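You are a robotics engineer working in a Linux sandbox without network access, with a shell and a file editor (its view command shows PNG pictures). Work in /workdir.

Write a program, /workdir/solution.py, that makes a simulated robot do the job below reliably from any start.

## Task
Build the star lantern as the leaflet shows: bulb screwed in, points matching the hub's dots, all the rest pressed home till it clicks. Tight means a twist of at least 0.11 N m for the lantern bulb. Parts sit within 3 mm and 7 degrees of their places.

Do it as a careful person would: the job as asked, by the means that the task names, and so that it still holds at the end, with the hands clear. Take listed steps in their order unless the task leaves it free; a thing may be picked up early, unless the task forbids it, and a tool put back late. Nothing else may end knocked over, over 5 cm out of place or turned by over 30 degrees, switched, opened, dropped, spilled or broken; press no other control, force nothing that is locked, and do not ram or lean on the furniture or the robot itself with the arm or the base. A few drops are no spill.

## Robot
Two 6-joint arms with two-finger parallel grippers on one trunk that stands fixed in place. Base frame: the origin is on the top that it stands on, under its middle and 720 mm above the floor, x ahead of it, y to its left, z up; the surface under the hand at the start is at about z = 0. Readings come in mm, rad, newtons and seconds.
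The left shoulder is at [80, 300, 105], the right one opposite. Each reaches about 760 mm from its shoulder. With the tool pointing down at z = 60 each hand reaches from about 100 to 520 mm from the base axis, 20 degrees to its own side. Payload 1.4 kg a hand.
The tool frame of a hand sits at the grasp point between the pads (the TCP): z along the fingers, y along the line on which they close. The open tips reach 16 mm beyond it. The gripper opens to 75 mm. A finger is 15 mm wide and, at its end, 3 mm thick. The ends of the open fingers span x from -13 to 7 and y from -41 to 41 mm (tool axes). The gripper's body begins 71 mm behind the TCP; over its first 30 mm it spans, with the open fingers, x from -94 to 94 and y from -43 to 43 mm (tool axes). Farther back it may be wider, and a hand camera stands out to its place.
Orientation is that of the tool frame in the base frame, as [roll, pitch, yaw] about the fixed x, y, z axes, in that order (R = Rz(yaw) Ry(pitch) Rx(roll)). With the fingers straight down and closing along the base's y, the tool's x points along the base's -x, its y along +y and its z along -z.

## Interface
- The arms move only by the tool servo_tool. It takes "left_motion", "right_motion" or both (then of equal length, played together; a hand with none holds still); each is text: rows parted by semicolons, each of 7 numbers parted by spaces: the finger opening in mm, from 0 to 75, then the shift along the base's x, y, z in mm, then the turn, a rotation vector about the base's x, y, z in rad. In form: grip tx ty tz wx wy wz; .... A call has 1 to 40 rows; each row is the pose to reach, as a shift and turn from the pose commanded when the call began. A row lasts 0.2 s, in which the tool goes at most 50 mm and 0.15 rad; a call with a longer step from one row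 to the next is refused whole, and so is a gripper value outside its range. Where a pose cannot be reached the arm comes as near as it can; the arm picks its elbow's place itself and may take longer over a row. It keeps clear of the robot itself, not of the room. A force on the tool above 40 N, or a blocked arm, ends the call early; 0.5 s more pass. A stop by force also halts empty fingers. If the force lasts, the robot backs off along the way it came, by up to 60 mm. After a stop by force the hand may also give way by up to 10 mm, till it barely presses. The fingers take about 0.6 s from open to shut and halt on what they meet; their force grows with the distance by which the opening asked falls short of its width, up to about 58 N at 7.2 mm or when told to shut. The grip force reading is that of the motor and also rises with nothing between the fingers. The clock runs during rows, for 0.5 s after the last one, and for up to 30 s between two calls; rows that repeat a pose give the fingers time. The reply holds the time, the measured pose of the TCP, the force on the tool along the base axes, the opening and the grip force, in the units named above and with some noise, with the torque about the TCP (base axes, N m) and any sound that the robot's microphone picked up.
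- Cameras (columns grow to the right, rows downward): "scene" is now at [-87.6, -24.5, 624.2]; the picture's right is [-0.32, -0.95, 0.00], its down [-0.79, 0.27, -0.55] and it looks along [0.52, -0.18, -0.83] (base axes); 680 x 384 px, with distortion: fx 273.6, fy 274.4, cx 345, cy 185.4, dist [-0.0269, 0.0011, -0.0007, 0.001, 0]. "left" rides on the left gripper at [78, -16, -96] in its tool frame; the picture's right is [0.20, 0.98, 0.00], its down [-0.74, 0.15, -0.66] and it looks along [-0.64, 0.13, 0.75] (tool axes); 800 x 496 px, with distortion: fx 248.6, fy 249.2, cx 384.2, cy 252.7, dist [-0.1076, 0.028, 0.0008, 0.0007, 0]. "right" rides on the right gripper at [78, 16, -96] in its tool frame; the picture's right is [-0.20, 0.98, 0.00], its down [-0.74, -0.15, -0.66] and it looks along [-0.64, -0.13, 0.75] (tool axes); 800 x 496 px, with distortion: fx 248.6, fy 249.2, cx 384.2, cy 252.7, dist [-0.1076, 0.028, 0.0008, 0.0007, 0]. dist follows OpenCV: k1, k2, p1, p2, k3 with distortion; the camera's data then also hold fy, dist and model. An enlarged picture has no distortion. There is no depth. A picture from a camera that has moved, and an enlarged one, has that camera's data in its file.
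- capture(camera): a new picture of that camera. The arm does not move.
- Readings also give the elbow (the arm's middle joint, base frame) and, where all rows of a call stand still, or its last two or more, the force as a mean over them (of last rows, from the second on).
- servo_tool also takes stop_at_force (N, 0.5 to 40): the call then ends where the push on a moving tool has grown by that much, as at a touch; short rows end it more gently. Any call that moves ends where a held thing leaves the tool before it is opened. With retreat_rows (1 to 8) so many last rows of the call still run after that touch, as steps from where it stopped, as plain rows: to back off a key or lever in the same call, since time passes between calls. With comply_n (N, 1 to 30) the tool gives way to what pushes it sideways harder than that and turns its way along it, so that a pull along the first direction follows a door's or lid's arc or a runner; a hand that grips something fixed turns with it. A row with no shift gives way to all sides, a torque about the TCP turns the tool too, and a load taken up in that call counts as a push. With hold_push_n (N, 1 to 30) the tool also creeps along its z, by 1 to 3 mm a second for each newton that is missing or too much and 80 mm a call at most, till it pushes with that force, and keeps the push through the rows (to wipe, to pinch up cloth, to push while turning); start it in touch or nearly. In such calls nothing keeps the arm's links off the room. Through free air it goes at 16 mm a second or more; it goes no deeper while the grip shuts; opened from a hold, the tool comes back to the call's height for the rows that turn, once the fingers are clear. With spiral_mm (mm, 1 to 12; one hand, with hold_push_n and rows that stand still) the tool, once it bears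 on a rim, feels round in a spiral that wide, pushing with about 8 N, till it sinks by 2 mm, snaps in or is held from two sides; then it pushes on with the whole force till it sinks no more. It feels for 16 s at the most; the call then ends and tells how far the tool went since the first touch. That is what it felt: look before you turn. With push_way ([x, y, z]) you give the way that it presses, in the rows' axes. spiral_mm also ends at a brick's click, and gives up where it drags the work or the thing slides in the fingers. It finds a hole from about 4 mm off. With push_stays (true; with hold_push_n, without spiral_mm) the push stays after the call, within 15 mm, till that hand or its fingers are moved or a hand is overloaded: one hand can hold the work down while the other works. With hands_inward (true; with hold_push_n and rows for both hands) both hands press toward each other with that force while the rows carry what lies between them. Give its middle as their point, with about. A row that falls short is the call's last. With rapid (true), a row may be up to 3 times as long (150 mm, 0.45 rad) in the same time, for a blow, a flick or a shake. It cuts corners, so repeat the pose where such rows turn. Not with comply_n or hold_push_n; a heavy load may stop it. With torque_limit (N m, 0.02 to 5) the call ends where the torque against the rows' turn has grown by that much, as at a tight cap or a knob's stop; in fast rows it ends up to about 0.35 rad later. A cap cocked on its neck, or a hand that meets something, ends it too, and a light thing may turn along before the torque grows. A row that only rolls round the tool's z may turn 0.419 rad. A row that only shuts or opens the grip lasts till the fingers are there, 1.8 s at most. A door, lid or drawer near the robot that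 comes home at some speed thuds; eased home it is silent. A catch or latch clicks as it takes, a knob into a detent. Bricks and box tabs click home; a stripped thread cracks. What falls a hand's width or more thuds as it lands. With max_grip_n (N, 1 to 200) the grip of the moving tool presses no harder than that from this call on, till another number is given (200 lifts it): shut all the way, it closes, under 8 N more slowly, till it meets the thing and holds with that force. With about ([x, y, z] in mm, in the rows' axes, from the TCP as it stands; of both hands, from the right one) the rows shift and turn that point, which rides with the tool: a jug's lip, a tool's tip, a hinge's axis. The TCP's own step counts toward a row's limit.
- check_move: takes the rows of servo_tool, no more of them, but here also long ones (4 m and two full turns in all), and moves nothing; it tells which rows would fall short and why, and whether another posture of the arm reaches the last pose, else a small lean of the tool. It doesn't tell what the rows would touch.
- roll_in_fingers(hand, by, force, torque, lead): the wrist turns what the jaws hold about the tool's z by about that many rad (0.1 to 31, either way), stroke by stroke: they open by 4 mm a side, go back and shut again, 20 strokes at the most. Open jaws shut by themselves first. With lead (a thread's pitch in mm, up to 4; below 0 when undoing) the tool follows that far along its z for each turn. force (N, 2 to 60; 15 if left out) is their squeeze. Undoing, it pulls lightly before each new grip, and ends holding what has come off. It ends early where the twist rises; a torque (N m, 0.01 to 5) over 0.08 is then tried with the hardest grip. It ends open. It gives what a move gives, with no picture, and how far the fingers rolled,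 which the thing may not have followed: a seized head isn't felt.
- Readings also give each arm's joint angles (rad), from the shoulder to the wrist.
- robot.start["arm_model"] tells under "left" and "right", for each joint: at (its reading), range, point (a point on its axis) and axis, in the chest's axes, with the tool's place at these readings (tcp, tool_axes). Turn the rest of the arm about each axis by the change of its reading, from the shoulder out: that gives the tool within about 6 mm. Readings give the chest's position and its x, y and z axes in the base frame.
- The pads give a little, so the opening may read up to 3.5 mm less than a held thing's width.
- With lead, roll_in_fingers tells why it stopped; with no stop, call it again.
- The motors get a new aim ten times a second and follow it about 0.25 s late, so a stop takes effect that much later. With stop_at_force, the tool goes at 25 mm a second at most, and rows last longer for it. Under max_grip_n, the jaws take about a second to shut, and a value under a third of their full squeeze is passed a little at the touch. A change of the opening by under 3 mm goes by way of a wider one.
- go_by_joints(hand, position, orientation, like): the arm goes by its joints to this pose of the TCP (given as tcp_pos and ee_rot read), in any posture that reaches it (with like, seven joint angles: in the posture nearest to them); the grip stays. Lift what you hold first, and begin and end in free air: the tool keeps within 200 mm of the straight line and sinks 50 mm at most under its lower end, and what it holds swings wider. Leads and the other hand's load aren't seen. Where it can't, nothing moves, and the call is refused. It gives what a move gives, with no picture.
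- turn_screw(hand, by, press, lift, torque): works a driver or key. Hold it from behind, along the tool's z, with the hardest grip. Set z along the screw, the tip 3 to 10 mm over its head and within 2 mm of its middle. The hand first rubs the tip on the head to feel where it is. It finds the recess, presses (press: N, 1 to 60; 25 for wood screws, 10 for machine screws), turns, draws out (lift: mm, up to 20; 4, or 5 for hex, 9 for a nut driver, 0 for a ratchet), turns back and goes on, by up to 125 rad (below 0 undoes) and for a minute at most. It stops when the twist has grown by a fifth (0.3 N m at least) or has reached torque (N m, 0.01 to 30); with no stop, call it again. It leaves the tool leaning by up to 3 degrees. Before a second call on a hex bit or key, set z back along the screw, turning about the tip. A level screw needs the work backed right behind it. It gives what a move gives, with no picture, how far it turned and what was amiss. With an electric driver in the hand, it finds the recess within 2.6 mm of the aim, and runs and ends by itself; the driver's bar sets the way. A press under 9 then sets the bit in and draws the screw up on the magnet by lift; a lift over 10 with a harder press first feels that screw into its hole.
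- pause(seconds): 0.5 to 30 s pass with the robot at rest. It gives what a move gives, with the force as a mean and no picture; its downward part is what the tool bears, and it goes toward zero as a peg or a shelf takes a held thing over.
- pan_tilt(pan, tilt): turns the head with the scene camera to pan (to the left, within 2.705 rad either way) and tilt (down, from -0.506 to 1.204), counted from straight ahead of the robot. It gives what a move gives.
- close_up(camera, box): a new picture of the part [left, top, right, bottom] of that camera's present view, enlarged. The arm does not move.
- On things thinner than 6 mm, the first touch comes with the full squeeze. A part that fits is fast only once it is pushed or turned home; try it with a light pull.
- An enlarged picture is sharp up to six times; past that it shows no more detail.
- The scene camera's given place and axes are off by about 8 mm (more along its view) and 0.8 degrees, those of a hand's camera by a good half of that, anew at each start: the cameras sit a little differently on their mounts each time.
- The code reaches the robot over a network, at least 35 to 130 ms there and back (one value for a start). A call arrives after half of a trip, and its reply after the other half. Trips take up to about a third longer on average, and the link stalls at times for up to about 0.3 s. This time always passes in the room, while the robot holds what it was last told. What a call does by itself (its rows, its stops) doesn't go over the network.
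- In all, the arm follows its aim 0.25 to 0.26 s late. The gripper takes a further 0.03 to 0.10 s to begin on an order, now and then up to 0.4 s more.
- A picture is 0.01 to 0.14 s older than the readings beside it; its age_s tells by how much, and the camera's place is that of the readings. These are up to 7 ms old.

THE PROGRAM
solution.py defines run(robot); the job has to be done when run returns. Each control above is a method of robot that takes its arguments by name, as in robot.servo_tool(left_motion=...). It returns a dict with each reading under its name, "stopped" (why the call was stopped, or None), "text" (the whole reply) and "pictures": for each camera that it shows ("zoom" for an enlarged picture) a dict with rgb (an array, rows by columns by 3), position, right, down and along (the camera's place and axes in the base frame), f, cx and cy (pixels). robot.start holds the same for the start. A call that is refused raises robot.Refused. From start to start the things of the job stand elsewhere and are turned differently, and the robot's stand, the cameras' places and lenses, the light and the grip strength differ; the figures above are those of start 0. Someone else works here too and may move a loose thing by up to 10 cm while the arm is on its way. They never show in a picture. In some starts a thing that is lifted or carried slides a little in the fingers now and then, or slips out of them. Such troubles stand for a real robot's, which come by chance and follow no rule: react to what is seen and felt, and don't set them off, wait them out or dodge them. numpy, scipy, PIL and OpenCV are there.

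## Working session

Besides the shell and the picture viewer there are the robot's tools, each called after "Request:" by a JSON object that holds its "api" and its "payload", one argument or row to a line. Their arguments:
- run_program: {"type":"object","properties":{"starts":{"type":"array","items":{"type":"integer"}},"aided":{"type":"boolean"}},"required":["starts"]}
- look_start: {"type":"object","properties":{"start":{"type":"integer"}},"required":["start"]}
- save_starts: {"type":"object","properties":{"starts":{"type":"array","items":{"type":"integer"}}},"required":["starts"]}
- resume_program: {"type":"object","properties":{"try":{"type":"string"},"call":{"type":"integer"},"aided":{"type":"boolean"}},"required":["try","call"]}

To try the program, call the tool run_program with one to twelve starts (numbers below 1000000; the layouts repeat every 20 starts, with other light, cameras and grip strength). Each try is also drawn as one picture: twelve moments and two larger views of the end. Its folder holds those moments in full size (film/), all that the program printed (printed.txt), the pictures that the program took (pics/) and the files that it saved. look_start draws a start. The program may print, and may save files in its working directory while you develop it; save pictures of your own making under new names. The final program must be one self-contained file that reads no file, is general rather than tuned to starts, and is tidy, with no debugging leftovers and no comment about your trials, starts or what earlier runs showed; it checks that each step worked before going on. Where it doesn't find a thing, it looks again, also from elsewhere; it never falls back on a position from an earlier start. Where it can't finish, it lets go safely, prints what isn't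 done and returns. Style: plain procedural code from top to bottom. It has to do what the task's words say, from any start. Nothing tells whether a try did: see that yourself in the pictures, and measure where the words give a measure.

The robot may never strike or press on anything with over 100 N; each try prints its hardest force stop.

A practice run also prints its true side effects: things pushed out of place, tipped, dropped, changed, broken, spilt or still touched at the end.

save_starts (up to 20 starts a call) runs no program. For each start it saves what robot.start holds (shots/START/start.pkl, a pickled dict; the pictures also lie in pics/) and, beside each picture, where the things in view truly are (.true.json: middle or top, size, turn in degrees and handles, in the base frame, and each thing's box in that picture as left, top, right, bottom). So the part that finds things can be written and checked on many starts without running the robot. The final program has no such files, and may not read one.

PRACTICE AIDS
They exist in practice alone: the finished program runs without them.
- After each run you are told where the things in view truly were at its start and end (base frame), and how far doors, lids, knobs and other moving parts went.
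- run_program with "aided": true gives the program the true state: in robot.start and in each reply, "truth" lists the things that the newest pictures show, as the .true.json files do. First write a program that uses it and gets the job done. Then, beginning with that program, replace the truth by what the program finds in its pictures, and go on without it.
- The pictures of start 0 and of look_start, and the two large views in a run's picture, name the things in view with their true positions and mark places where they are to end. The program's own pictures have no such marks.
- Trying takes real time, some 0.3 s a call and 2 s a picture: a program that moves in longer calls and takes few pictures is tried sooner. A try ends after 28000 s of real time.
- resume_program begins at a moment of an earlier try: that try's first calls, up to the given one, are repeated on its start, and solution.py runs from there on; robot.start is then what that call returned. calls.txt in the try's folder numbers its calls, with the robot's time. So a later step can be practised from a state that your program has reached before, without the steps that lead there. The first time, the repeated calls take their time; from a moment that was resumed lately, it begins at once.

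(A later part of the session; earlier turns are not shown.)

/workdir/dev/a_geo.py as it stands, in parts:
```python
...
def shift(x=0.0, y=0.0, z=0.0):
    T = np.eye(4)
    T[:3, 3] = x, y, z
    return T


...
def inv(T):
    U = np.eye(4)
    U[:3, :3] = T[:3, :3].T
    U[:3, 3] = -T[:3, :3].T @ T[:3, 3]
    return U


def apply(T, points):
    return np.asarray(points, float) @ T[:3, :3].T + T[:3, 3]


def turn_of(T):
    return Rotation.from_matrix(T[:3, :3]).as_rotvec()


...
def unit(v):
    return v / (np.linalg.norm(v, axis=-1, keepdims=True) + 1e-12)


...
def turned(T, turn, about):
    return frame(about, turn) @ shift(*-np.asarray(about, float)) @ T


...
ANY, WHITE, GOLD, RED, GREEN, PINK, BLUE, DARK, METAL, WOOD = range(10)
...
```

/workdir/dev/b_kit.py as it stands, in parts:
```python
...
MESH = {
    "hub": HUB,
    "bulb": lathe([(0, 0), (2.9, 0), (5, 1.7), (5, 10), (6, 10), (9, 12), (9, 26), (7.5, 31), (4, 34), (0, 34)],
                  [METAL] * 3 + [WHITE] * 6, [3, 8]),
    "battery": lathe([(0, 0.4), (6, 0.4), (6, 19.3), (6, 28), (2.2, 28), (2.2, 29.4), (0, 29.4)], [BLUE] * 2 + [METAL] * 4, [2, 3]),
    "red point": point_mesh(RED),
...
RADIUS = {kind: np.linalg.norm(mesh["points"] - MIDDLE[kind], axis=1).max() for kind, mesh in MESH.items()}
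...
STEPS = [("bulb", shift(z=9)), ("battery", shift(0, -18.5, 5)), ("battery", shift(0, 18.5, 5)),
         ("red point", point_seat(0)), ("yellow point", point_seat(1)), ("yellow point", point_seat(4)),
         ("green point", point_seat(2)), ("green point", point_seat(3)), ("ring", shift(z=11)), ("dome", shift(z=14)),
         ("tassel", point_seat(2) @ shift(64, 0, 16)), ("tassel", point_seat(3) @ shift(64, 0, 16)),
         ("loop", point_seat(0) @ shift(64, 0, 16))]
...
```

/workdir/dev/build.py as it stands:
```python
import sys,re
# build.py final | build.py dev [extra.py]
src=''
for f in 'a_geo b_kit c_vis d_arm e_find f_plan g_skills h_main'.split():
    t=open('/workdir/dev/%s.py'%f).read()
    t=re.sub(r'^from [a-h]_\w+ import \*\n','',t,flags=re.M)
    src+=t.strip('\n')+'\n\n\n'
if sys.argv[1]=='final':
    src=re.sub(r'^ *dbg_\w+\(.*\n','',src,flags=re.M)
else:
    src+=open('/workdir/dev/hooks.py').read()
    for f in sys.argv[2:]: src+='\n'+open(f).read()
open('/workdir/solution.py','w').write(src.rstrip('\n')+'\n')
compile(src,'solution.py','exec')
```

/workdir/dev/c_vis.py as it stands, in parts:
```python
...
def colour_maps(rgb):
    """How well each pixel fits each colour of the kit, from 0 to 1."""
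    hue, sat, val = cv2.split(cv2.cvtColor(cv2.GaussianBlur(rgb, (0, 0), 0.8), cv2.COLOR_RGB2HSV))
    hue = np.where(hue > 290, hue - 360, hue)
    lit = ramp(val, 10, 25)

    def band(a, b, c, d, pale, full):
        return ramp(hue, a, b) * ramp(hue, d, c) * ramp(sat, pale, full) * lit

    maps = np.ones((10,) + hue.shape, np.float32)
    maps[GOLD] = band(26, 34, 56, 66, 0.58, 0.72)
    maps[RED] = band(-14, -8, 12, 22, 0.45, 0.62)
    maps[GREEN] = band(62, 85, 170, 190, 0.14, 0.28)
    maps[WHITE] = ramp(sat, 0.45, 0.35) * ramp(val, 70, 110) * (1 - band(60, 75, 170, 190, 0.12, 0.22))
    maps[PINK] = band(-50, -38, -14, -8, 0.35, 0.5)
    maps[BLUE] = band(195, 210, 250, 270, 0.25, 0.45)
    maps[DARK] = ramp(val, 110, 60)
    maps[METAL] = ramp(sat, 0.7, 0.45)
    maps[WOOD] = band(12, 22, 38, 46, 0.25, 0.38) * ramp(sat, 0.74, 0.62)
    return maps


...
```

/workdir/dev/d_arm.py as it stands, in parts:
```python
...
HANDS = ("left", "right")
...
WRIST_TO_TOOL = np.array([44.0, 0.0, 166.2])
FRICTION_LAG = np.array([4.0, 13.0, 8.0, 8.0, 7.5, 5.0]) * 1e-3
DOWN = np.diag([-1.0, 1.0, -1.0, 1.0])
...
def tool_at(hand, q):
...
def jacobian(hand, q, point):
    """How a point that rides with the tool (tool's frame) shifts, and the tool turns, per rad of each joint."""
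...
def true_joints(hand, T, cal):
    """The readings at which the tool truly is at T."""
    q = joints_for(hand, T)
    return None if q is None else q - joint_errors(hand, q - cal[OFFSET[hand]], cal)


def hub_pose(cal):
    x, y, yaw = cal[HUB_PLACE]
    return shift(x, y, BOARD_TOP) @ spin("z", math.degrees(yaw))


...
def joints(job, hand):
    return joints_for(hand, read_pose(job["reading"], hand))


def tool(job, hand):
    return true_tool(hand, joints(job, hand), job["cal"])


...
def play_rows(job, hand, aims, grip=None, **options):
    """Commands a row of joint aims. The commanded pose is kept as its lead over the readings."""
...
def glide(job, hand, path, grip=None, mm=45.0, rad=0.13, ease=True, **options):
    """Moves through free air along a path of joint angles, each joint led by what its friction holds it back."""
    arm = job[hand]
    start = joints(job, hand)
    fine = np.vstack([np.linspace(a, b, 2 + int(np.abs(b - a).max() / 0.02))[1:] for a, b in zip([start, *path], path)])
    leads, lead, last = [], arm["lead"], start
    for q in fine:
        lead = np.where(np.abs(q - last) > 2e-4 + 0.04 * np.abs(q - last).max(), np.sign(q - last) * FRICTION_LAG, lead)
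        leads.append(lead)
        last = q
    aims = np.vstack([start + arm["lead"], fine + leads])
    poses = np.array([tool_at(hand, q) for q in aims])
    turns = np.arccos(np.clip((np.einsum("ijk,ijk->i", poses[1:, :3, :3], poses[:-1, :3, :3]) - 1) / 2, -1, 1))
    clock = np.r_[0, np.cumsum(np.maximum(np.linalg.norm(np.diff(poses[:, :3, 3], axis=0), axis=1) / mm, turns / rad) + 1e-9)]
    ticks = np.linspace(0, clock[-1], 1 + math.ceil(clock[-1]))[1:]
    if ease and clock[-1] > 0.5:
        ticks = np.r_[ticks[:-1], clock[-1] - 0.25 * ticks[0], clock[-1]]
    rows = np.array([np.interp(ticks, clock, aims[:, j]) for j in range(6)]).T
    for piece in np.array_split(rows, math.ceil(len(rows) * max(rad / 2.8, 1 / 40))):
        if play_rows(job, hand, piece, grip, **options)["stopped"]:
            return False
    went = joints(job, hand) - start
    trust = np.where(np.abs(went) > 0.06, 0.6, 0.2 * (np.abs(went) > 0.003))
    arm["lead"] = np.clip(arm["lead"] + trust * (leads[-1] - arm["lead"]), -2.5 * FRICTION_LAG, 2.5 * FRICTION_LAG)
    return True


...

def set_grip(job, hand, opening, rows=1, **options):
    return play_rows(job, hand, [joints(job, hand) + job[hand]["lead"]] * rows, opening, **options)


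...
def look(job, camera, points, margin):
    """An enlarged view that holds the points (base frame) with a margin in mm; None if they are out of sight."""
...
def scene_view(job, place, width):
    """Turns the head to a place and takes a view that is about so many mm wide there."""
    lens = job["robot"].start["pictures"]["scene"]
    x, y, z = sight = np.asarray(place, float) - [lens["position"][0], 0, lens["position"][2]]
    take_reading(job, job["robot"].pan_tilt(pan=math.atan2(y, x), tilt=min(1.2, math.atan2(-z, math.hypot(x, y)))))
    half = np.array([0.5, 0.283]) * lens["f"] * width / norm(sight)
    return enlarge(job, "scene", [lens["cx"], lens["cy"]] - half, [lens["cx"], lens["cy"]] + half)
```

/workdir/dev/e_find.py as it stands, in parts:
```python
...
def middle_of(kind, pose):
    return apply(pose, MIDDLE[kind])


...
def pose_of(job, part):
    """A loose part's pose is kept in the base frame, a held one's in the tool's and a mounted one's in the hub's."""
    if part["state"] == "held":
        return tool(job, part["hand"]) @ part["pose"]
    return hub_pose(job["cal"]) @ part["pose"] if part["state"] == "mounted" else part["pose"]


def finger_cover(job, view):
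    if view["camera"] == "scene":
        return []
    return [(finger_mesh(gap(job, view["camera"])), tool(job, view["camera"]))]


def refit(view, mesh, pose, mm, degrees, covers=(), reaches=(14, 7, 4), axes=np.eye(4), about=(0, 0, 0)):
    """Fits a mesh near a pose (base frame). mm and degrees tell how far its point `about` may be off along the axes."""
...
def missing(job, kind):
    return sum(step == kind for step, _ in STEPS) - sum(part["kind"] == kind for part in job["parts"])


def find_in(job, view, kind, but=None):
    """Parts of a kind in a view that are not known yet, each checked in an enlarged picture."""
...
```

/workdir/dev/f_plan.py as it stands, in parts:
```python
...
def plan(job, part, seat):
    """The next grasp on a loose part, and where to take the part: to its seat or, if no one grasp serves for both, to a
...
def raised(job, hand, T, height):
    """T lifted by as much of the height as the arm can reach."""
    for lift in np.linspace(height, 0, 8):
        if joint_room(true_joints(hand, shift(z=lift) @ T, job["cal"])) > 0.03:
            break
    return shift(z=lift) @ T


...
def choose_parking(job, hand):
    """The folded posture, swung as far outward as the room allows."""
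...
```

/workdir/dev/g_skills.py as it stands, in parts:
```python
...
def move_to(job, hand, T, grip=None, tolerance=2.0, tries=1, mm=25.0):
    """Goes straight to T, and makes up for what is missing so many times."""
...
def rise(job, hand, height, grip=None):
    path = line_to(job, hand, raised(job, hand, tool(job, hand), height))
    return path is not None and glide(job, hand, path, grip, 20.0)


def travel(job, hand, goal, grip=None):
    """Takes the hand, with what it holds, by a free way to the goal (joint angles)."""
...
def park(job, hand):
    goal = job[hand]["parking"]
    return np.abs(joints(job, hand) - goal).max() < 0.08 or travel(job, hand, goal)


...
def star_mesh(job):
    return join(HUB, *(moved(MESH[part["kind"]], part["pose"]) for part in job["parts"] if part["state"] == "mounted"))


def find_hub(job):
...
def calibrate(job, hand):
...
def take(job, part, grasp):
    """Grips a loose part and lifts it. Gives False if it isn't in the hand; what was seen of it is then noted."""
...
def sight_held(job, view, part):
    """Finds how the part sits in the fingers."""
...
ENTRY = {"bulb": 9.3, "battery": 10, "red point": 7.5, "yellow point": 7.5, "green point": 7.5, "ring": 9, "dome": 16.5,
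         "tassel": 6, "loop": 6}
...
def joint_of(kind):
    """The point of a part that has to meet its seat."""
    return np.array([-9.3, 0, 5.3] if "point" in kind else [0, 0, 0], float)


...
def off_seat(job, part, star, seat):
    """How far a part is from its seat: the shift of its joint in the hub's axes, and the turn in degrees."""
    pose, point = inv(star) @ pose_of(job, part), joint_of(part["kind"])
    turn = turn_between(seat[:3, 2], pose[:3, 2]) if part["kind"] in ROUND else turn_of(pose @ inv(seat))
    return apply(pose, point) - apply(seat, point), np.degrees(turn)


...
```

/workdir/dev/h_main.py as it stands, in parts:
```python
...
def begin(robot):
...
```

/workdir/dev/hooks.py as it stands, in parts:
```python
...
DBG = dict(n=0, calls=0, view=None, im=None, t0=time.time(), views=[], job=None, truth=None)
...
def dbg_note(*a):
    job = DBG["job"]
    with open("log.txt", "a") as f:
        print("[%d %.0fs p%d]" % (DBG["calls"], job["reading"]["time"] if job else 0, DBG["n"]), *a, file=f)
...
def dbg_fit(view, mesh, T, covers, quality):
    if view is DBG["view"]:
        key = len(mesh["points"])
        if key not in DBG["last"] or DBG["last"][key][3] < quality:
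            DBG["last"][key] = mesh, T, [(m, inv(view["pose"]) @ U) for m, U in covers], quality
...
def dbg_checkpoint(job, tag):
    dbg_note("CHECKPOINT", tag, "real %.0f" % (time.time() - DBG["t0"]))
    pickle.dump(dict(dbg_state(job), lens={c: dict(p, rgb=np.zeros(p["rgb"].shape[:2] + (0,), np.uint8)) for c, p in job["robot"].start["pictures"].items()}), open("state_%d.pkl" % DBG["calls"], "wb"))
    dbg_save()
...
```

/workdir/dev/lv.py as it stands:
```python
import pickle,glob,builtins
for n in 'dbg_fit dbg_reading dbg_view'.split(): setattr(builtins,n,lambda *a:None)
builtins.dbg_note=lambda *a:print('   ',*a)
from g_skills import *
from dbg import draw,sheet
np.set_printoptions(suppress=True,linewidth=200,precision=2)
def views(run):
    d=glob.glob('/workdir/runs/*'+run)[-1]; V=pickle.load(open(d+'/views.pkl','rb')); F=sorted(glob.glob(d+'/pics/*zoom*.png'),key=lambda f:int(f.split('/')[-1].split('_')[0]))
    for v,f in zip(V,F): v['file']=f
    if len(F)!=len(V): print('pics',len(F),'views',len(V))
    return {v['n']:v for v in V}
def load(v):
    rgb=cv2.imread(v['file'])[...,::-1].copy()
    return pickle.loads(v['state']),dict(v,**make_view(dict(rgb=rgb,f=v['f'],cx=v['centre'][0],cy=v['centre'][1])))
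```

Request:
{"api": "run_program", "payload": {
  "starts": [1,5]
}}

```text
start 1: the program ran to its end; ended at 63 s after 39 calls; force stops 0; side effects: none; picture: runs/011_start1/film.png
truly, at the start (base frame, mm): red star point middle [177.0, -148.0, 13.0], turned 89.0 degrees; yellow star point middle [481.0, 27.0, 22.0], turned 26.0 degrees; yellow star point middle [322.0, 155.0, 22.0], turned -70.0 degrees; green star point middle [521.0, 226.0, 13.0], turned -170.0 degrees; green star point middle [346.0, -55.0, 22.0], turned 111.0 degrees; lantern bulb middle [174.0, -371.0, 17.0], turned 81.0 degrees; short battery middle [534.0, -451.0, 24.0], turned 40.0 degrees; short battery middle [510.0, -484.0, 24.0], turned -13.0 degrees; locking ring middle [438.0, -350.0, 19.0], turned -49.0 degrees; lantern dome middle [452.0, -595.0, 37.0], turned -121.0 degrees; tassel middle [197.0, -233.0, 9.0], turned -148.0 degrees; tassel middle [265.0, -234.0, 18.0], turned -15.0 degrees; hanging loop middle [276.0, -530.0, 30.0], turned -90.0 degrees; lantern hub middle [377.0, -200.0, 19.0], turned -90.0 degrees; black project board middle [385.0, -200.0, 15.0], turned -90.0 degrees
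truly, at the end (base frame, mm): red star point middle [177.0, -148.0, 13.0], turned 89.0 degrees; yellow star point middle [481.0, 27.0, 22.0], turned 26.0 degrees; yellow star point middle [322.0, 155.0, 22.0], turned -70.0 degrees; green star point middle [521.0, 226.0, 13.0], turned -170.0 degrees; green star point middle [346.0, -55.0, 22.0], turned 111.0 degrees; lantern bulb middle [174.0, -371.0, 17.0], turned 81.0 degrees; short battery middle [534.0, -451.0, 24.0], turned 40.0 degrees; short battery middle [510.0, -484.0, 24.0], turned -13.0 degrees; locking ring middle [438.0, -350.0, 19.0], turned -49.0 degrees; lantern dome middle [452.0, -595.0, 37.0], turned -121.0 degrees; tassel middle [197.0, -233.0, 9.0], turned -148.0 degrees; tassel middle [265.0, -234.0, 18.0], turned -15.0 degrees; hanging loop middle [276.0, -530.0, 30.0], turned -90.0 degrees; lantern hub middle [377.0, -200.0, 19.0], turned -90.0 degrees; black project board middle [385.0, -200.0, 15.0], turned -90.0 degrees

start 5: the program ran to its end; ended at 60 s after 38 calls; force stops 0; side effects: none; picture: runs/011_start5/film.png
truly, at the start (base frame, mm): red star point middle [556.0, 67.0, 20.0], turned -69.0 degrees; yellow star point middle [245.0, -43.0, 22.0], turned 152.0 degrees; yellow star point middle [162.0, 116.0, 13.0], turned -64.0 degrees; green star point middle [432.0, 138.0, 22.0], turned -149.0 degrees; green star point middle [141.0, -176.0, 13.0], turned -119.0 degrees; lantern bulb middle [423.0, -64.0, 26.0], turned 18.0 degrees; short battery middle [155.0, -469.0, 15.0], turned 166.0 degrees; short battery middle [253.0, -416.0, 24.0], turned -29.0 degrees; locking ring middle [387.0, -443.0, 19.0], turned -10.0 degrees; lantern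 dome middle [383.0, -594.0, 37.0], turned -39.0 degrees; tassel middle [278.0, -163.0, 18.0], turned -11.0 degrees; tassel middle [170.0, -389.0, 9.0], turned -116.0 degrees; hanging loop middle [276.0, -530.0, 30.0], turned -90.0 degrees
truly, at the end (base frame, mm): red star point middle [556.0, 67.0, 20.0], turned -69.0 degrees; yellow star point middle [245.0, -43.0, 22.0], turned 152.0 degrees; yellow star point middle [162.0, 116.0, 13.0], turned -64.0 degrees; green star point middle [432.0, 138.0, 22.0], turned -149.0 degrees; green star point middle [141.0, -176.0, 13.0], turned -119.0 degrees; lantern bulb middle [423.0, -64.0, 26.0], turned 18.0 degrees; short battery middle [155.0, -469.0, 15.0], turned 166.0 degrees; short battery middle [253.0, -416.0, 24.0], turned -29.0 degrees; locking ring middle [387.0, -443.0, 19.0], turned -10.0 degrees; lantern dome middle [383.0, -594.0, 37.0], turned -39.0 degrees; tassel middle [278.0, -163.0, 18.0], turned -11.0 degrees; tassel middle [170.0, -389.0, 9.0], turned -116.0 degrees; hanging loop middle [276.0, -530.0, 30.0], turned -90.0 degrees; lantern hub middle [377.0, -200.0, 19.0], turned -90.0 degrees; black project board middle [385.0, -200.0, 15.0], turned -90.0 degrees
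```

```bash
cd /workdir/dev; cat > /tmp/k.py <<'EOF'
import sys; sys.path.insert(0,'/workdir/dev')
from lv import *
for run in ('011_start1','011_start5'):
    L=pickle.load(open('/workdir/runs/%s/L.pkl'%run,'rb'))
    A=[];B=[]
    for l in L:
        J=jacobian(l['hand'],l['q'],[0,0,0]); J[:3]/=1000
        tau=-J.T@np.r_[l['F'],l['M']]
        T=tool_at(l['hand'],l['q'])
        print('%-18s'%l['tag'],apply(T,[0,0,16]).round(1),np.degrees(turn_of(T@inv(DOWN))).round(1),'F',l['F'],'lead',(l['lead']*1000).round().astype(int),'tau',tau.round(2))
        A.append(l['lead']);B.append(tau)
    A=np.array(A);B=np.array(B)
    for j in range(6):
        p=np.polyfit(A[:,j],B[:,j],1); print(j,p,np.std(B[:,j]-np.polyval(p,A[:,j])).round(3))
print(L[12]['text'])
EOF
python3 /tmp/k.py; grep TEXT ../runs/011_start*/log.txt | cut -c1-300
```

```text
down 40            [329.5 231.2  23.9] [0.1 0.  0.2] F [ 1.8 -1.8  2.4] lead [ 2 15  5 -7  8 -5] tau [ 0.3   0.72  1.12  0.37  0.26 -0.14]
down 35            [328.6 229.4  19.1] [-0.2  0.  -0.2] F [-2.8  0.3  2.2] lead [-3 17  3 -7 -5 -4] tau [ 0.08  0.28 -0.58 -0.86  0.02 -0.03]
down 30            [329.4 229.3  12.7] [ 0.   0.3 -0.1] F [-0.6  0.3  1.4] lead [-1 12  3 -7 -4 -4] tau [-0.05  0.3   0.04 -0.23 -0.03  0.  ]
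down 27            [330.7 229.   10.2] [-0.1  0.2 -0.1] F [-1.  -0.1  1.8] lead [-2  9  9 -8 -2 -3] tau [ 0.1   0.32 -0.05 -0.38  0.07 -0.  ]
down 24            [330.5 229.2   6.9] [ 0.   0.3 -0.1] F [0.3 0.6 1.1] lead [-1  8  9 -9 -4 -4] tau [-0.19  0.25  0.21 -0.06 -0.11  0.02]
down 21            [330.1 229.    5.1] [ 0.   0.3 -0.2] F [0.  0.4 2.3] lead [  0  11  10 -13  -4  -3] tau [-0.1   0.54  0.35 -0.17 -0.08  0.03]
down 18            [329.5 229.    1. ] [-0.   0.5 -0.2] F [0.  1.  1.4] lead [ -1   8   9 -12  -2  -2] tau [-0.24  0.28  0.12 -0.18 -0.17  0.07]
down 15            [330.5 228.7  -0.1] [-0.   0.3 -0.2] F [1.4 0.6 3.7] lead [  0  11  14 -16  -3  -3] tau [-0.26  1.08  1.12  0.14 -0.09  0.03]
load [0, 0, -3]    [330.9 229.    0.1] [-0.   0.2 -0.1] F [1.4 0.3 4.1] lead [ -1  11   6 -12   3  -1] tau [-0.16  1.11  1.14  0.06 -0.1   0.03]
load [0, 0, -6]    [330.8 228.8  -0.4] [ 0.1  0.2 -0.1] F [-0.2  0.6  5.4] lead [  1  20  13 -24   3  -3] tau [-0.14  1.41  0.94 -0.27  0.    0.04]
load [0, 0, -9]    [331.1 229.2  -0.8] [ 0.1  0.2 -0. ] F [1.3 0.8 9. ] lead [ -1  28  20 -36   6  -2] tau [-0.28  2.39  2.   -0.18 -0.09  0.07]
load [0, 0, -12]   [331.1 229.2  -1. ] [ 0.1  0.2 -0. ] F [ 2.3 -0.8 11.1] lead [ -1  38  26 -48   9  -2] tau [ 0.05  3.05  2.85  0.04  0.15 -0.03]
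load [0, 0, -16]   [330.8 229.   -1.7] [ 0.2  0.2 -0.1] F [ 1.3  0.3 14.5] lead [  1  50  33 -64  11  -3] tau [-0.15  3.88  3.11 -0.34  0.05  0.04]
load [0, 0, -20]   [330.8 229.   -2. ] [ 0.2  0.2 -0.1] F [ 2.4 -0.4 19.3] lead [  1  62  42 -80  15  -3] tau [-0.02  5.14  4.33 -0.35  0.15  0.03]
load [0, 0, -25]   [330.7 229.4  -2.5] [ 0.2  0.2 -0.1] F [ 1.4  0.  22.7] lead [   0   79   52 -100   20   -2] tau [-0.06  5.97  4.64 -0.71  0.18  0.04]
load [0, 0, -30]   [329.8 229.5  -3.3] [ 0.3  0.4 -0.1] F [ 0.7  0.2 26.5] lead [   1   92   62 -123   24   -3] tau [-0.05  6.92  5.1  -1.03  0.15  0.07]
load [0, 0, -20]   [330.8 229.4  -2.1] [ 0.3  0.2 -0.1] F [-2.5  0.3 18. ] lead [  1  61  43 -81  13  -3] tau [ 0.11  4.56  2.59 -1.28  0.22  0.03]
load [0, 0, -10]   [330.8 229.3  -0.9] [ 0.2  0.2 -0.1] F [ 2.  -0.2 10.2] lead [  0  31  22 -41   6  -2] tau [-0.09  2.87  2.62  0.07  0.05 -0.01]
load [3, 0, -15]   [331.9 229.9  -1.3] [0.3 0.  0. ] F [-5.5  1.2 12.7] lead [   2   43   20 -134   20   -3] tau [-0.    2.81  0.44 -1.9   0.19 -0.  ]
load [-3, 0, -15]  [329.  229.2  -1.5] [ 0.1  0.6 -0.1] F [ 2.2 -0.9 13.9] lead [-3 51 43 10  2 -2] tau [ 0.07  3.89  3.46  0.02  0.15 -0.06]
load [0, 3, -15]   [331.  231.4  -1.5] [ 0.6  0.2 -0.1] F [-0.1 -2.3 13.4] lead [  8  46  36 -46  57 -13] tau [ 0.61  3.53  2.64 -0.48  0.61 -0.11]
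load [0, -3, -15]  [330.7 227.3  -1.3] [ 0.   0.2 -0.3] F [-0.5  2.4 12.8] lead [ -5  46  29 -77 -40  10] tau [-0.59  3.24  2.03 -0.81 -0.3   0.13]
load [0, 0, -10]   [331.1 230.   -1. ] [ 0.3  0.1 -0.1] F [ 1.4 -0.6  9.6] lead [ -1  32  21 -39   3  -1] tau [ 0.03  2.62  2.29 -0.07  0.07 -0.05]
load [6, 0, -10]   [332.7 230.   -0.9] [ 0.5 -0.3 -0. ] F [-4.7  1.7  9.2] lead [   6   25   -5 -185   23   -4] tau [-0.12  1.85 -0.08 -1.69  0.05  0.09]
load [9, 0, -10]   [334.  230.6  -0.7] [ 0.5 -0.5 -0. ] F [-7.6  0.8  9.9] lead [   6   21  -16 -257   34   -1] tau [ 0.27  1.66 -0.99 -2.49  0.37  0.  ]
load [12, 0, -10]  [341.3 230.3  -0.5] [ 0.5 -2.2  0.1] F [-9.1  1.4 10.7] lead [   8   20  -27 -309   40   -3] tau [ 0.25  1.74 -1.37 -2.91  0.28  0.08]
load [0, 0, -5]    [337.2 228.9  -0.1] [ 0.3 -1.3 -0.3] F [ 0.9 -0.8  4.5] lead [ 2 19 13  0 -7  0] tau [ 0.15  1.33  1.27  0.12  0.15 -0.04]
load [0, 0, 0]     [335.7 228.9   0.6] [ 0.3 -1.  -0.3] F [-0.5  0.   0.6] lead [  2   4   2  15 -11   0] tau [ 0.02  0.21  0.04 -0.05 -0.06 -0.02]
load [0, 0, 5]     [328.9 230.3   2.3] [ 0.6  0.5 -0.4] F [-0.5  0.7 -1.6] lead [  2 -12  -8   8 -15   1] tau [-0.12 -0.43 -0.48 -0.05 -0.23  0.06]
up                 [327.7 230.4  41.8] [ 0.7  1.  -0.4] F [ 0.   0.9 -4.9] lead [  2 -17  -7   5 -14   1] tau [-0.16 -1.16 -0.92  0.29 -0.26  0.11]
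roll               [330.3 216.4  43.8] [ 0.3  0.6 16.8] F [-0.4 -0.4 -1.5] lead [  1 -11  -6   6  -9   5] tau [ 0.17 -0.35 -0.34  0.05 -0.02  0.02]
roll               [328.9 229.   44.2] [0.2 0.5 0.1] F [ 2.   0.  -1.1] lead [  1 -11  -5   6 -10  -8] tau [-0.15 -0.19  0.38  0.52 -0.15 -0.01]
roll               [330.3 216.6  44.2] [ 0.3  0.6 16.9] F [-1.1 -0.1 -1.2] lead [  1 -11  -5   5  -9   8] tau [ 0.22 -0.34 -0.54 -0.18  0.    0.11]
0 [44.18 -0.06] 0.174
1 [74.19  0.05] 0.357
2 [79.77  0.07] 0.555
3 [9.61 0.04] 0.301
4 [9.01 0.  ] 0.096
5 [8.38 0.03] 0.049
down 40            [329.5 228.9  24.3] [-0.1  0.2 -0.1] F [0.9 0.5 1.5] lead [ -2  12  10 -11   9   4] tau [-0.15  0.44  0.54  0.12 -0.02  0.07]
down 35            [330.3 230.   18.6] [-0.1  0.1  0.2] F [-0.3  0.4  2.5] lead [ 3 11  9 -7  9  2] tau [-0.09  0.57  0.31 -0.25  0.02  0.02]
down 30            [329.4 230.3  14.3] [-0.1  0.1  0.2] F [-0.4  0.1  1.6] lead [ 1 14  7 -9 11  0] tau [ 0.01  0.36  0.15 -0.19  0.06  0.01]
down 27            [329.2 230.4  10.6] [-0.1  0.2  0.2] F [0.8 0.4 2.2] lead [ 0 12  6 -8 11  1] tau [-0.16  0.58  0.61  0.03 -0.03  0.02]
down 24            [329.3 230.4   7.8] [-0.1  0.1  0.2] F [ 0.6 -0.5  1.8] lead [ 1 13  5 -6 11  1] tau [ 0.08  0.49  0.55  0.06  0.14 -0.03]
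down 21            [328.9 230.4   5.1] [-0.1  0.1  0.2] F [ 0.4 -0.3  1.5] lead [ 1 15  4 -7 11  0] tau [ 0.01  0.35  0.36 -0.03  0.12 -0.05]
down 18            [328.9 230.2   1.5] [-0.1  0.1  0.2] F [-0.8  0.3  0.7] lead [ 1 14  3 -5 11  0] tau [ 0.03  0.1  -0.16 -0.24  0.05  0.06]
down 15            [329.2 230.3  -0.5] [-0.1 -0.   0.2] F [ 0.4 -0.2  2.5] lead [ 1 16  5 -8 11  0] tau [ 0.04  0.64  0.57 -0.05  0.03  0.  ]
load [0, 0, -3]    [329.2 229.9  -0.5] [-0.2 -0.   0.2] F [0.6 0.3 4. ] lead [  0  10   7 -12   5   0] tau [-0.12  1.04  0.89 -0.09 -0.07  0.01]
load [0, 0, -6]    [329.2 229.9  -0.7] [-0.1 -0.   0.1] F [0.6 0.  5.9] lead [  1  19  14 -25   6   0] tau [-0.04  1.51  1.24 -0.17  0.04 -0.  ]
load [0, 0, -9]    [329.2 230.1  -1. ] [-0.1 -0.   0.2] F [ 1.4 -0.5  8.4] lead [  1  28  20 -37   9  -1] tau [ 0.05  2.21  1.99 -0.09  0.08 -0.01]
load [0, 0, -12]   [328.9 230.2  -1.1] [-0.1 -0.   0.2] F [-0.8  0.2 10.8] lead [  1  39  25 -49  12  -1] tau [ 0.04  2.66  1.69 -0.7   0.09  0.05]
load [0, 0, -16]   [329.  230.3  -1.4] [-0.1 -0.   0.2] F [ 2.2 -0.1 16.4] lead [  0  51  34 -65  16   0] tau [-0.12  4.29  3.67 -0.32  0.04  0.  ]
load [0, 0, -20]   [329.  230.   -1.7] [0.  0.1 0.2] F [-0.8  0.3 18.7] lead [  2  62  45 -83  18  -2] tau [ 0.01  4.67  3.11 -1.09  0.18  0.04]
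load [0, 0, -25]   [329.  230.4  -2. ] [0.  0.1 0.2] F [-0.3  0.5 23.9] lead [   1   78   56 -103   23   -1] tau [-0.13  6.07  4.26 -1.18  0.16  0.  ]
load [0, 0, -30]   [326.8 230.6  -3.3] [0.1 0.4 0.1] F [ 0.8  0.  27.3] lead [   2   93   61 -123   28    0] tau [-0.05  6.94  5.18 -1.14  0.25  0.01]
load [0, 0, -20]   [328.9 229.8  -1.4] [0.  0.1 0.1] F [ 1.7  0.  18.6] lead [  3  61  46 -85  18  -1] tau [-0.14  4.85  3.94 -0.5   0.15 -0.02]
load [0, 0, -10]   [329.  230.1  -0.9] [-0.1 -0.   0.2] F [ 2.5 -1.1  9.6] lead [  1  32  22 -41  10  -1] tau [ 0.11  2.6   2.61  0.12  0.19 -0.06]
load [3, 0, -15]   [330.  230.4  -1.5] [-0.1 -0.2  0.3] F [-1.   0.  14.6] lead [   2   44   19 -132   26   -1] tau [ 0.07  3.53  2.25 -1.    0.16 -0.  ]
load [-3, 0, -15]  [327.2 229.3  -1.4] [-0.1  0.4  0. ] F [ 3.4  0.3 14.7] lead [ 1 50 46  9  5 -1] tau [-0.3   4.06  3.83  0.12 -0.    0.03]
load [0, 3, -15]   [329.2 231.3  -1.2] [0.1 0.  0.2] F [ 0.9 -2.1 14. ] lead [  9  48  36 -46  65 -12] tau [ 0.46  3.65  3.   -0.36  0.57 -0.13]
load [0, -3, -15]  [328.4 228.   -1.1] [-0.5  0.1  0. ] F [-1.9  2.  13.3] lead [ -6  47  30 -78 -31  12] tau [-0.38  3.2   1.68 -1.14 -0.23  0.1 ]
load [0, 0, -10]   [329.  230.   -0.9] [-0.1 -0.   0.2] F [ 0.7 -0.6 10.3] lead [  1  32  22 -41  10  -1] tau [ 0.12  2.63  2.11 -0.34  0.21 -0.02]
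load [6, 0, -10]   [330.7 230.6  -1.1] [-0.1 -0.3  0.4] F [-7.7  0.3  7.5] lead [   4   24   -3 -187   32   -1] tau [ 0.47  1.21 -1.25 -2.19  0.31  0.03]
load [9, 0, -10]   [331.8 230.6  -0.9] [-0.1 -0.6  0.3] F [-5.6  0.5 10.3] lead [   6   22  -17 -257   43    0] tau [ 0.22  1.88 -0.27 -2.06  0.33 -0.01]
load [12, 0, -10]  [333.1 230.5  -0.8] [-0.1 -0.8  0.4] F [-11.8   1.    9.8] lead [   8   16  -28 -331   54   -2] tau [ 0.54  1.14 -2.54 -3.58  0.54  0.04]
load [0, 0, -5]    [329.6 229.9  -0.5] [-0.2 -0.1  0.1] F [1.4 0.4 5.7] lead [  0  17  11 -19   6   2] tau [-0.22  1.51  1.43 -0.01 -0.04  0.01]
load [0, 0, 0]     [329.4 229.8  -0.2] [-0.2 -0.1  0.1] F [ 1.4 -0.5  1.2] lead [1 2 0 1 2 1] tau [ 0.06  0.37  0.66  0.23  0.03 -0.  ]
load [0, 0, 5]     [327.  229.8   0.9] [-0.1  0.5 -0. ] F [ 0.3  0.8 -1.7] lead [  2 -15  -8   9  -3   2] tau [-0.22 -0.33 -0.18  0.2  -0.18  0.05]
up                 [326.1 230.3  39.2] [-0.1  0.7  0. ] F [ 0.5  0.2 -2.8] lead [  1 -14 -10  10  -2   2] tau [-0.07 -0.65 -0.37  0.28 -0.08  0.03]
roll               [328.1 217.2  41.4] [-0.1  0.6 17. ] F [-0.8  1.  -1.6] lead [  1 -11  -7   5  -1   7] tau [-0.14 -0.42 -0.59 -0.13 -0.21  0.11]
roll               [326.7 229.6  41.9] [-0.1  0.4  0.3] F [ 0.3  0.2 -0.8] lead [  2 -10  -6   5  -3 -10] tau [-0.12 -0.15 -0.04  0.13 -0.06 -0.04]
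roll               [328.8 217.1  42.1] [-0.   0.4 17.2] F [-0.4 -0.1 -2.1] lead [ 1 -9 -5  5 -3  8] tau [ 0.09 -0.54 -0.52  0.01 -0.02  0.03]
0 [58.28 -0.09] 0.134
1 [74.38  0.01] 0.41
2 [79.17  0.14] 0.474
3 [10.2   0.06] 0.223
4 [ 9.48 -0.04] 0.068
5 [8.07 0.01] 0.031
time: 21.9
left_tcp_pos: [329.0, 230.3, 14.6]
left_ee_rot: [-3.14, 0.0, -3.138]
left_ft_force: [2.2, -0.1, 16.4]
left_mean force: [2.39, -1.03, 16.2]
left_moment: [0.09, 0.12, -0.01]
left_finger_gap: 0.0
left_grasp_force: 43.5
left_joint angles: [0.218, 0.272, 0.0, 1.965, 0.904, 1.569, 0.222]
left_elbow: [149.1, 280.0, 359.0]
right_tcp_pos: [188.9, -628.8, 117.5]
right_ee_rot: [-3.134, -0.004, 3.138]
right_ft_force: [0.1, 0.6, -0.4]
right_mean force: [-0.06, 0.09, -0.02]
right_moment: [-0.02, -0.01, -0.01]
right_finger_gap: 75.0
right_grasp_force: 0.2
right_joint angles: [-1.084, 0.382, 0.0, 1.4, 1.356, 1.578, -1.08]
right_elbow: [115.0, -404.0, 349.9]
left joints allow a turn about the tool's z of: [2.443, -1.92]
chest position: [-0.1, 0.1, 104.9]
chest axes: [[1.0, 0.0, 0.0002], [0.0, 1.0, 0.0001], [-0.0002, -0.0001, 1.0]]
head pan, tilt: [-0.304, 1.124]
```

```bash
cd /workdir; python3 - <<'EOF'
import re
p='dev/d_arm.py'; s=open(p).read()
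s=s.replace('''FRICTION_LAG = np.array''','''STIFFNESS = np.array([80.0, 80.0, 80.0, 10.0, 10.0, 10.0])
FRICTION_LAG = np.array''')
s=s.replace('''leads, lead, last = [], arm["lead"], start''','''leads, lead, last = [], np.clip(arm["lead"], -1.3 * FRICTION_LAG, 1.3 * FRICTION_LAG), start''')
s=s.replace('''def set_grip(''','''def bear_on(job, hand, steps, point, grip=None, **options):
    """Moves in touch with the work. Each step gives the tool's pose, the force that a point of it (tool's frame) is to
    put on the work, and the rows that it takes. The soft joints are led by the torque of that force."""
    aims, last = [joints(job, hand) + job[hand]["lead"]], joints(job, hand)
    lag = np.clip(job[hand]["lead"], -FRICTION_LAG, FRICTION_LAG)
    for T, force, rows in steps:
        q = true_joints(hand, T, job["cal"])
        if q is None:
            return False
        lag = np.where(np.abs(q - last) > 0.001, np.sign(q - last) * FRICTION_LAG, lag)
        aim = q + lag + jacobian(hand, q, point)[:3].T @ force / 1000 / STIFFNESS
        aims += list(np.linspace(aims[-1], aim, 1 + max(rows, math.ceil(np.abs(aim - aims[-1]).sum() / 0.1)))[1:])
        last = q
    return not play_rows(job, hand, aims[1:], grip, **options)["stopped"]


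def set_grip(''')
open(p,'w').write(s)
p='dev/c_vis.py'; s=open(p).read()
s=s.replace("maps[BLUE] = band(195, 210, 250, 270, 0.25, 0.45)","maps[BLUE] = band(190, 205, 265, 288, 0.12, 0.28)")
open(p,'w').write(s)
EOF
cat > dev/xl.py <<'EOF'
def quick(robot, kinds, hands=None):
    job = begin(robot); DBG["job"] = job
    find_hub(job)
    parking = {hand: choose_parking(job, hand) for hand in HANDS}
    for hand in HANDS: travel(job, hand, parking[hand])
    for hand in HANDS: job[hand]["parking"] = parking[hand]
    for hand in hands or HANDS: calibrate(job, hand)
    for hand in HANDS: park(job, hand)
    H = hub_pose(job["cal"])
    for x, y in ((90, -170), (90, 230), (-170, -170), (-170, 230), (0, -430), (0, 470)):
        if any(missing(job, k) for k in kinds):
            view = scene_view(job, apply(H, [x, y, 0]), 620)
            for kind in kinds:
                for pose in (find_in(job, view, kind) if missing(job, kind) > 0 else ()):
                    job["parts"].append(dict(kind=kind, pose=pose, state="loose"))
                    if not missing(job, kind): break
    return job
def fetch(job, kind, seat, hands=HANDS):
    for _ in range(3):
        plans = [(plan(job, part, seat), part) for part in job["parts"] if part["kind"] == kind and part["state"] == "loose"]
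        plans = [(w, p) for w, p in plans if w and w["mounts"] and w["pick"]["hand"] in hands]
        if not plans: break
        way, part = min(plans, key=lambda pair: pair[0]["cost"])
        pick, put = way["pick"], way["put"]
        dbg_note("PLAN", kind, pick["hand"], pick["key"], pick["lean"], "%.1f" % way["cost"])
        if take(job, part, pick):
            sight_held(job, look(job, pick["hand"], middle_of(kind, pose_of(job, part)), RADIUS[kind] + 10), part)
            return part, put, seat @ put["hold"] @ inv(pick["hold"])
    dbg_note("NOT FETCHED", kind)
    return None, None, None
def see_star(job, hand, part, seat):
    kind, H = part["kind"], hub_pose(job["cal"])
    own = apply(pose_of(job, part), MESH[kind]["points"][::3])
    view = look(job, hand, np.vstack([own, apply(H @ seat, joint_of(kind)) + [[x, y, 0] for x in (-28, 28) for y in (-28, 28)]]), 5)
    covers = finger_cover(job, view) + [(MESH[kind], pose_of(job, part))]
    pose, quality, known = refit(view, star_mesh(job), H, 3, 0.6, covers, (24, 12, 6, 4), about=apply(seat, joint_of(kind)))
    dbg_fit(view, MESH[kind], inv(view["pose"]) @ pose_of(job, part), finger_cover(job, view), 1)
    return pose
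EOF
cat > dev/x3.py <<'EOF'
def dev_run(robot):
    job = quick(robot, ["battery"], ["right"])
    part, put, seat = fetch(job, "battery", STEPS[1][1], ["right"])
    if part is None: return
    hand, kind, r, e = "right", "battery", 6.0, ENTRY["battery"]
    star = hub_pose(job["cal"])
    travel(job, hand, true_joints(hand, raised(job, hand, star @ seat @ inv(part["pose"]), 40), job["cal"]))
    star = see_star(job, hand, part, seat)
    dbg_checkpoint(job, "hover")
    rng = np.random.default_rng(int(abs(job["cal"][38] * 100)))
    tip = part["pose"][:3, 3]
    def show(tag):
        off, turn = off_seat(job, part, star, seat)
        dbg_note("  ", tag, (off - [0, 0, e]).round(2), turn.round(1), job["reading"]["right_ft_force"])
        return off - [0, 0, e]
    Z = np.array([0, 0, -1.0])
    for trial, tilt in enumerate([0, 0, 0, 0, 12, 12, 12, 12, 24, 24, 24, 24]):
        err = np.r_[rng.uniform(-1, 1, 2), 0] * (trial > 1)
        way = unit(tool(job, hand)[:3, 0] * [-1, -1, 0])
        def pose(along, height, tilt):
            base = star @ seat
            return shift(*(way * along + err + [0, 0, height])) @ turned(base, np.cross([0, 0, 1], way) * math.radians(tilt), base[:3, 3] + r * way) @ inv(part["pose"])
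        back = 2.5 * (tilt > 0)
        dip = r * math.sin(math.radians(tilt))
        dbg_note("TRIAL tilt", tilt, "err", err.round(2), "way", way.round(2))
        move_to(job, hand, pose(-back, e + 8, tilt), tries=0)
        star = see_star(job, hand, part, seat)
        move_to(job, hand, pose(-back, e + 2.5, tilt), tolerance=1.0, tries=1, mm=5)
        show("hover")
        bear_on(job, hand, [(pose(-back, e - dip - 1, tilt), Z * 0.5, 3), (pose(-back, e - dip - 1.5, tilt), Z, 2)], tip)
        show("touch")
        if tilt:
            bear_on(job, hand, [(pose(0, e - 2 * dip - .5, tilt), Z + way * 1.5, 6)] * 1 + [(pose(0, e - 2 * dip - .5, tilt), Z + way * 2, 2)], tip)
            show("slid ")
            bear_on(job, hand, [(pose(0, e - 2 * dip - .5, tilt / 2), Z + way * 2, 4), (pose(0, e - 3, 0), Z + way, 4)], tip)
            show("strai")
        bear_on(job, hand, [(pose(0, e - 4.5, 0), Z * 2, 3), (pose(0, e - 4.5, 0), Z * 2, 1)], tip)
        star = see_star(job, hand, part, seat)
        show("END  ")
        err = err * 0
        rise(job, hand, 12)
    sight_held(job, look(job, hand, middle_of(kind, pose_of(job, part)), RADIUS[kind] + 10), part)
EOF
python3 dev/build.py dev dev/xl.py dev/x3.py
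```

```text
(no output)
```

Request:
{"api": "run_program", "payload": {
  "starts": [4,18,5,0]
}}

```text
start 4: the program ran to its end; ended at 179 s after 139 calls; force stops 0; side effects: sl cell1 is still touched; picture: runs/012_start4/film.png
truly, at the start (base frame, mm): red star point middle [398.0, 180.0, 22.0], turned 9.0 degrees; yellow star point middle [170.0, -21.0, 21.0], turned -83.0 degrees; yellow star point middle [288.0, 167.0, 22.0], turned -115.0 degrees; green star point middle [484.0, 326.0, 22.0], turned 163.0 degrees; green star point middle [130.0, 181.0, 14.0], turned 65.0 degrees; lantern bulb middle [180.0, -111.0, 26.0], turned -115.0 degrees; short battery middle [256.0, -290.0, 24.0], turned -150.0 degrees; short battery middle [454.0, -218.0, 24.0], turned 175.0 degrees; locking ring middle [359.0, -191.0, 19.0], turned 23.0 degrees; lantern dome middle [389.0, -332.0, 39.0], turned -28.0 degrees; tassel middle [327.0, -492.0, 9.0], turned -14.0 degrees; tassel middle [145.0, -279.0, 9.0], turned 175.0 degrees; hanging loop middle [226.0, -380.0, 30.0], turned -90.0 degrees; star lantern leaflet middle [603.0, -360.0, 133.0], turned -90.0 degrees; lantern hub middle [327.0, -50.0, 19.0], turned -90.0 degrees; black project board middle [335.0, -50.0, 15.0], turned -90.0 degrees
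truly, at the end (base frame, mm): red star point middle [398.0, 180.0, 22.0], turned 9.0 degrees; yellow star point middle [169.0, -22.0, 20.0], turned -84.0 degrees; yellow star point middle [288.0, 167.0, 22.0], turned -115.0 degrees; green star point middle [484.0, 326.0, 22.0], turned 163.0 degrees; green star point middle [129.0, 181.0, 14.0], turned 65.0 degrees; lantern bulb middle [180.0, -111.0, 26.0], turned -115.0 degrees; short battery middle [360.0, -50.0, 40.0], turned 136.0 degrees; short battery middle [454.0, -218.0, 24.0], turned 175.0 degrees; locking ring middle [359.0, -191.0, 19.0], turned 23.0 degrees; lantern dome middle [389.0, -332.0, 39.0], turned -28.0 degrees; tassel middle [327.0, -492.0, 9.0], turned -14.0 degrees; tassel middle [145.0, -279.0, 9.0], turned 175.0 degrees; lantern hub middle [328.0, -50.0, 19.0], turned -90.0 degrees; black project board middle [335.0, -50.0, 15.0], turned -90.0 degrees; small yellow t-shirt middle [606.0, 29.0, 32.0], its own corners (two of the hem, then the upper outer ends) [[527.0, 25.0, 1.0], [599.0, 33.0, 1.0], [655.0, -69.0, 1.0], [551.0, 106.0, 1.0]], the middle of its top edge [690.0, 6.0, 5.0], 21% lying open; star lantern leaflet middle [603.0, -360.0, 133.0], turned -90.0 degrees

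start 18: the program ran to its end; ended at 175 s after 145 calls; force stops 0; side effects: sl cell1 is still touched; picture: runs/012_start18/film.png
truly, at the start (base frame, mm): red star point middle [146.0, 127.0, 17.0], turned -108.0 degrees; yellow star point middle [417.0, -68.0, 22.0], turned 8.0 degrees; yellow star point middle [170.0, -193.0, 21.0], turned -78.0 degrees; green star point middle [302.0, -41.0, 22.0], turned -166.0 degrees; green star point middle [316.0, 199.0, 13.0], turned -39.0 degrees; lantern bulb middle [433.0, -381.0, 26.0], turned 5.0 degrees; short battery middle [291.0, -371.0, 24.0], turned 111.0 degrees; short battery middle [183.0, -639.0, 15.0], turned 179.0 degrees; locking ring middle [355.0, -465.0, 19.0], turned -90.0 degrees; lantern dome middle [418.0, -606.0, 39.0], turned -67.0 degrees; tassel middle [200.0, -302.0, 18.0], turned -67.0 degrees; tassel middle [134.0, -473.0, 9.0], turned -83.0 degrees; hanging loop middle [226.0, -580.0, 30.0], turned -90.0 degrees; lantern hub middle [327.0, -250.0, 19.0], turned -90.0 degrees; black project board middle [335.0, -250.0, 15.0], turned -90.0 degrees; small yellow t-shirt middle [606.0, -171.0, 32.0], its own corners (two of the hem, then the upper outer ends) [[527.0, -175.0, 1.0], [599.0, -167.0, 1.0], [655.0, -269.0, 1.0], [551.0, -94.0, 1.0]], the middle of its top edge [690.0, -194.0, 5.0], 21% lying open
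truly, at the end (base frame, mm): yellow star point middle [417.0, -68.0, 22.0], turned 8.0 degrees; yellow star point middle [169.0, -193.0, 20.0], turned -79.0 degrees; green star point middle [302.0, -41.0, 22.0], turned -166.0 degrees; green star point middle [316.0, 199.0, 13.0], turned -39.0 degrees; lantern bulb middle [433.0, -381.0, 26.0], turned 5.0 degrees; short battery middle [350.0, -268.0, 48.0], turned 109.0 degrees; short battery middle [183.0, -639.0, 15.0], turned 179.0 degrees; locking ring middle [355.0, -465.0, 19.0], turned -90.0 degrees; lantern dome middle [418.0, -606.0, 39.0], turned -67.0 degrees; tassel middle [200.0, -301.0, 18.0], turned -74.0 degrees; tassel middle [134.0, -473.0, 9.0], turned -83.0 degrees; hanging loop middle [226.0, -580.0, 30.0], turned -90.0 degrees; lantern hub middle [327.0, -251.0, 19.0], turned -90.0 degrees; black project board middle [335.0, -250.0, 15.0], turned -90.0 degrees; small yellow t-shirt middle [606.0, -171.0, 32.0], its own corners (two of the hem, then the upper outer ends) [[527.0, -175.0, 1.0], [599.0, -167.0, 1.0], [655.0, -269.0, 1.0], [551.0, -94.0, 1.0]], the middle of its top edge [690.0, -194.0, 5.0], 21% lying open; star lantern leaflet middle [603.0, -560.0, 133.0], turned -90.0 degrees

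start 5: the program ran to its end; ended at 35 s after 29 calls; force stops 0; side effects: none; picture: runs/012_start5/film.png
truly, at the start (base frame, mm): red star point middle [556.0, 67.0, 20.0], turned -69.0 degrees; yellow star point middle [245.0, -43.0, 22.0], turned 152.0 degrees; yellow star point middle [162.0, 116.0, 13.0], turned -64.0 degrees; green star point middle [432.0, 138.0, 22.0], turned -149.0 degrees; green star point middle [141.0, -176.0, 13.0], turned -119.0 degrees; lantern bulb middle [423.0, -64.0, 26.0], turned 18.0 degrees; short battery middle [155.0, -469.0, 15.0], turned 166.0 degrees; short battery middle [253.0, -416.0, 24.0], turned -29.0 degrees; locking ring middle [387.0, -443.0, 19.0], turned -10.0 degrees; lantern dome middle [383.0, -594.0, 37.0], turned -39.0 degrees; tassel middle [278.0, -163.0, 18.0], turned -11.0 degrees; tassel middle [170.0, -389.0, 9.0], turned -116.0 degrees; hanging loop middle [276.0, -530.0, 30.0], turned -90.0 degrees
truly, at the end (base frame, mm): red star point middle [556.0, 67.0, 20.0], turned -69.0 degrees; yellow star point middle [245.0, -43.0, 22.0], turned 152.0 degrees; yellow star point middle [162.0, 116.0, 13.0], turned -64.0 degrees; green star point middle [432.0, 138.0, 22.0], turned -149.0 degrees; green star point middle [141.0, -176.0, 13.0], turned -119.0 degrees; lantern bulb middle [423.0, -64.0, 26.0], turned 18.0 degrees; short battery middle [155.0, -469.0, 15.0], turned 166.0 degrees; short battery middle [253.0, -416.0, 24.0], turned -29.0 degrees; locking ring middle [387.0, -443.0, 19.0], turned -10.0 degrees; lantern dome middle [383.0, -594.0, 37.0], turned -39.0 degrees; tassel middle [278.0, -163.0, 18.0], turned -11.0 degrees; tassel middle [170.0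, -389.0, 9.0], turned -116.0 degrees; hanging loop middle [276.0, -530.0, 30.0], turned -90.0 degrees; lantern hub middle [377.0, -200.0, 19.0], turned -90.0 degrees; black project board middle [385.0, -200.0, 15.0], turned -90.0 degrees

start 0: the program ran to its end; ended at 190 s after 145 calls; force stops 0; side effects: sl cell1 is still touched; picture: runs/012_start0/film.png
truly, at the start (base frame, mm): red star point middle [623.0, 161.0, 13.0], turned -161.0 degrees; yellow star point middle [144.0, 110.0, 13.0], turned 43.0 degrees; yellow star point middle [451.0, 117.0, 22.0], turned 61.0 degrees; green star point middle [371.0, 329.0, 13.0], turned -138.0 degrees; green star point middle [325.0, 197.0, 22.0], turned 50.0 degrees; lantern bulb middle [436.0, -18.0, 26.0], turned 175.0 degrees; short battery middle [448.0, -325.0, 24.0], turned 150.0 degrees; short battery middle [347.0, -466.0, 24.0], turned -100.0 degrees; locking ring middle [347.0, -243.0, 19.0], turned 107.0 degrees; lantern dome middle [157.0, -464.0, 30.0], turned 166.0 degrees; tassel middle [179.0, -253.0, 9.0], turned 22.0 degrees; tassel middle [263.0, -297.0, 18.0], turned 13.0 degrees; hanging loop middle [276.0, -430.0, 30.0], turned -90.0 degrees; lantern hub middle [377.0, -100.0, 19.0], turned -90.0 degrees; black project board middle [385.0, -100.0, 15.0], turned -90.0 degrees; star lantern leaflet middle [653.0, -410.0, 133.0], turned -90.0 degrees
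truly, at the end (base frame, mm): red star point middle [623.0, 161.0, 13.0], turned -161.0 degrees; yellow star point middle [144.0, 110.0, 13.0], turned 43.0 degrees; yellow star point middle [475.0, 128.0, 22.0], turned 60.0 degrees; green star point middle [371.0, 329.0, 13.0], turned -138.0 degrees; green star point middle [349.0, 209.0, 22.0], turned 50.0 degrees; lantern bulb middle [459.0, -7.0, 26.0], turned 175.0 degrees; short battery middle [413.0, -101.0, 66.0], turned 108.0 degrees; locking ring middle [368.0, -231.0, 19.0], turned 107.0 degrees; lantern dome middle [157.0, -464.0, 30.0], turned 166.0 degrees; tassel middle [179.0, -253.0, 9.0], turned 22.0 degrees; tassel middle [281.0, -284.0, 18.0], turned 0.0 degrees; lantern hub middle [399.0, -88.0, 19.0], turned -90.0 degrees; black project board middle [408.0, -88.0, 15.0], turned -90.0 degrees; small yellow t-shirt middle [657.0, -20.0, 32.0], its own corners (two of the hem, then the upper outer ends) [[579.0, -23.0, 2.0], [649.0, -17.0, 1.0], [705.0, -119.0, 1.0], [602.0, 57.0, 1.0]], the middle of its top edge [740.0, -44.0, 5.0], 20% lying open; star lantern leaflet middle [662.0, -407.0, 133.0], turned -90.0 degrees
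```

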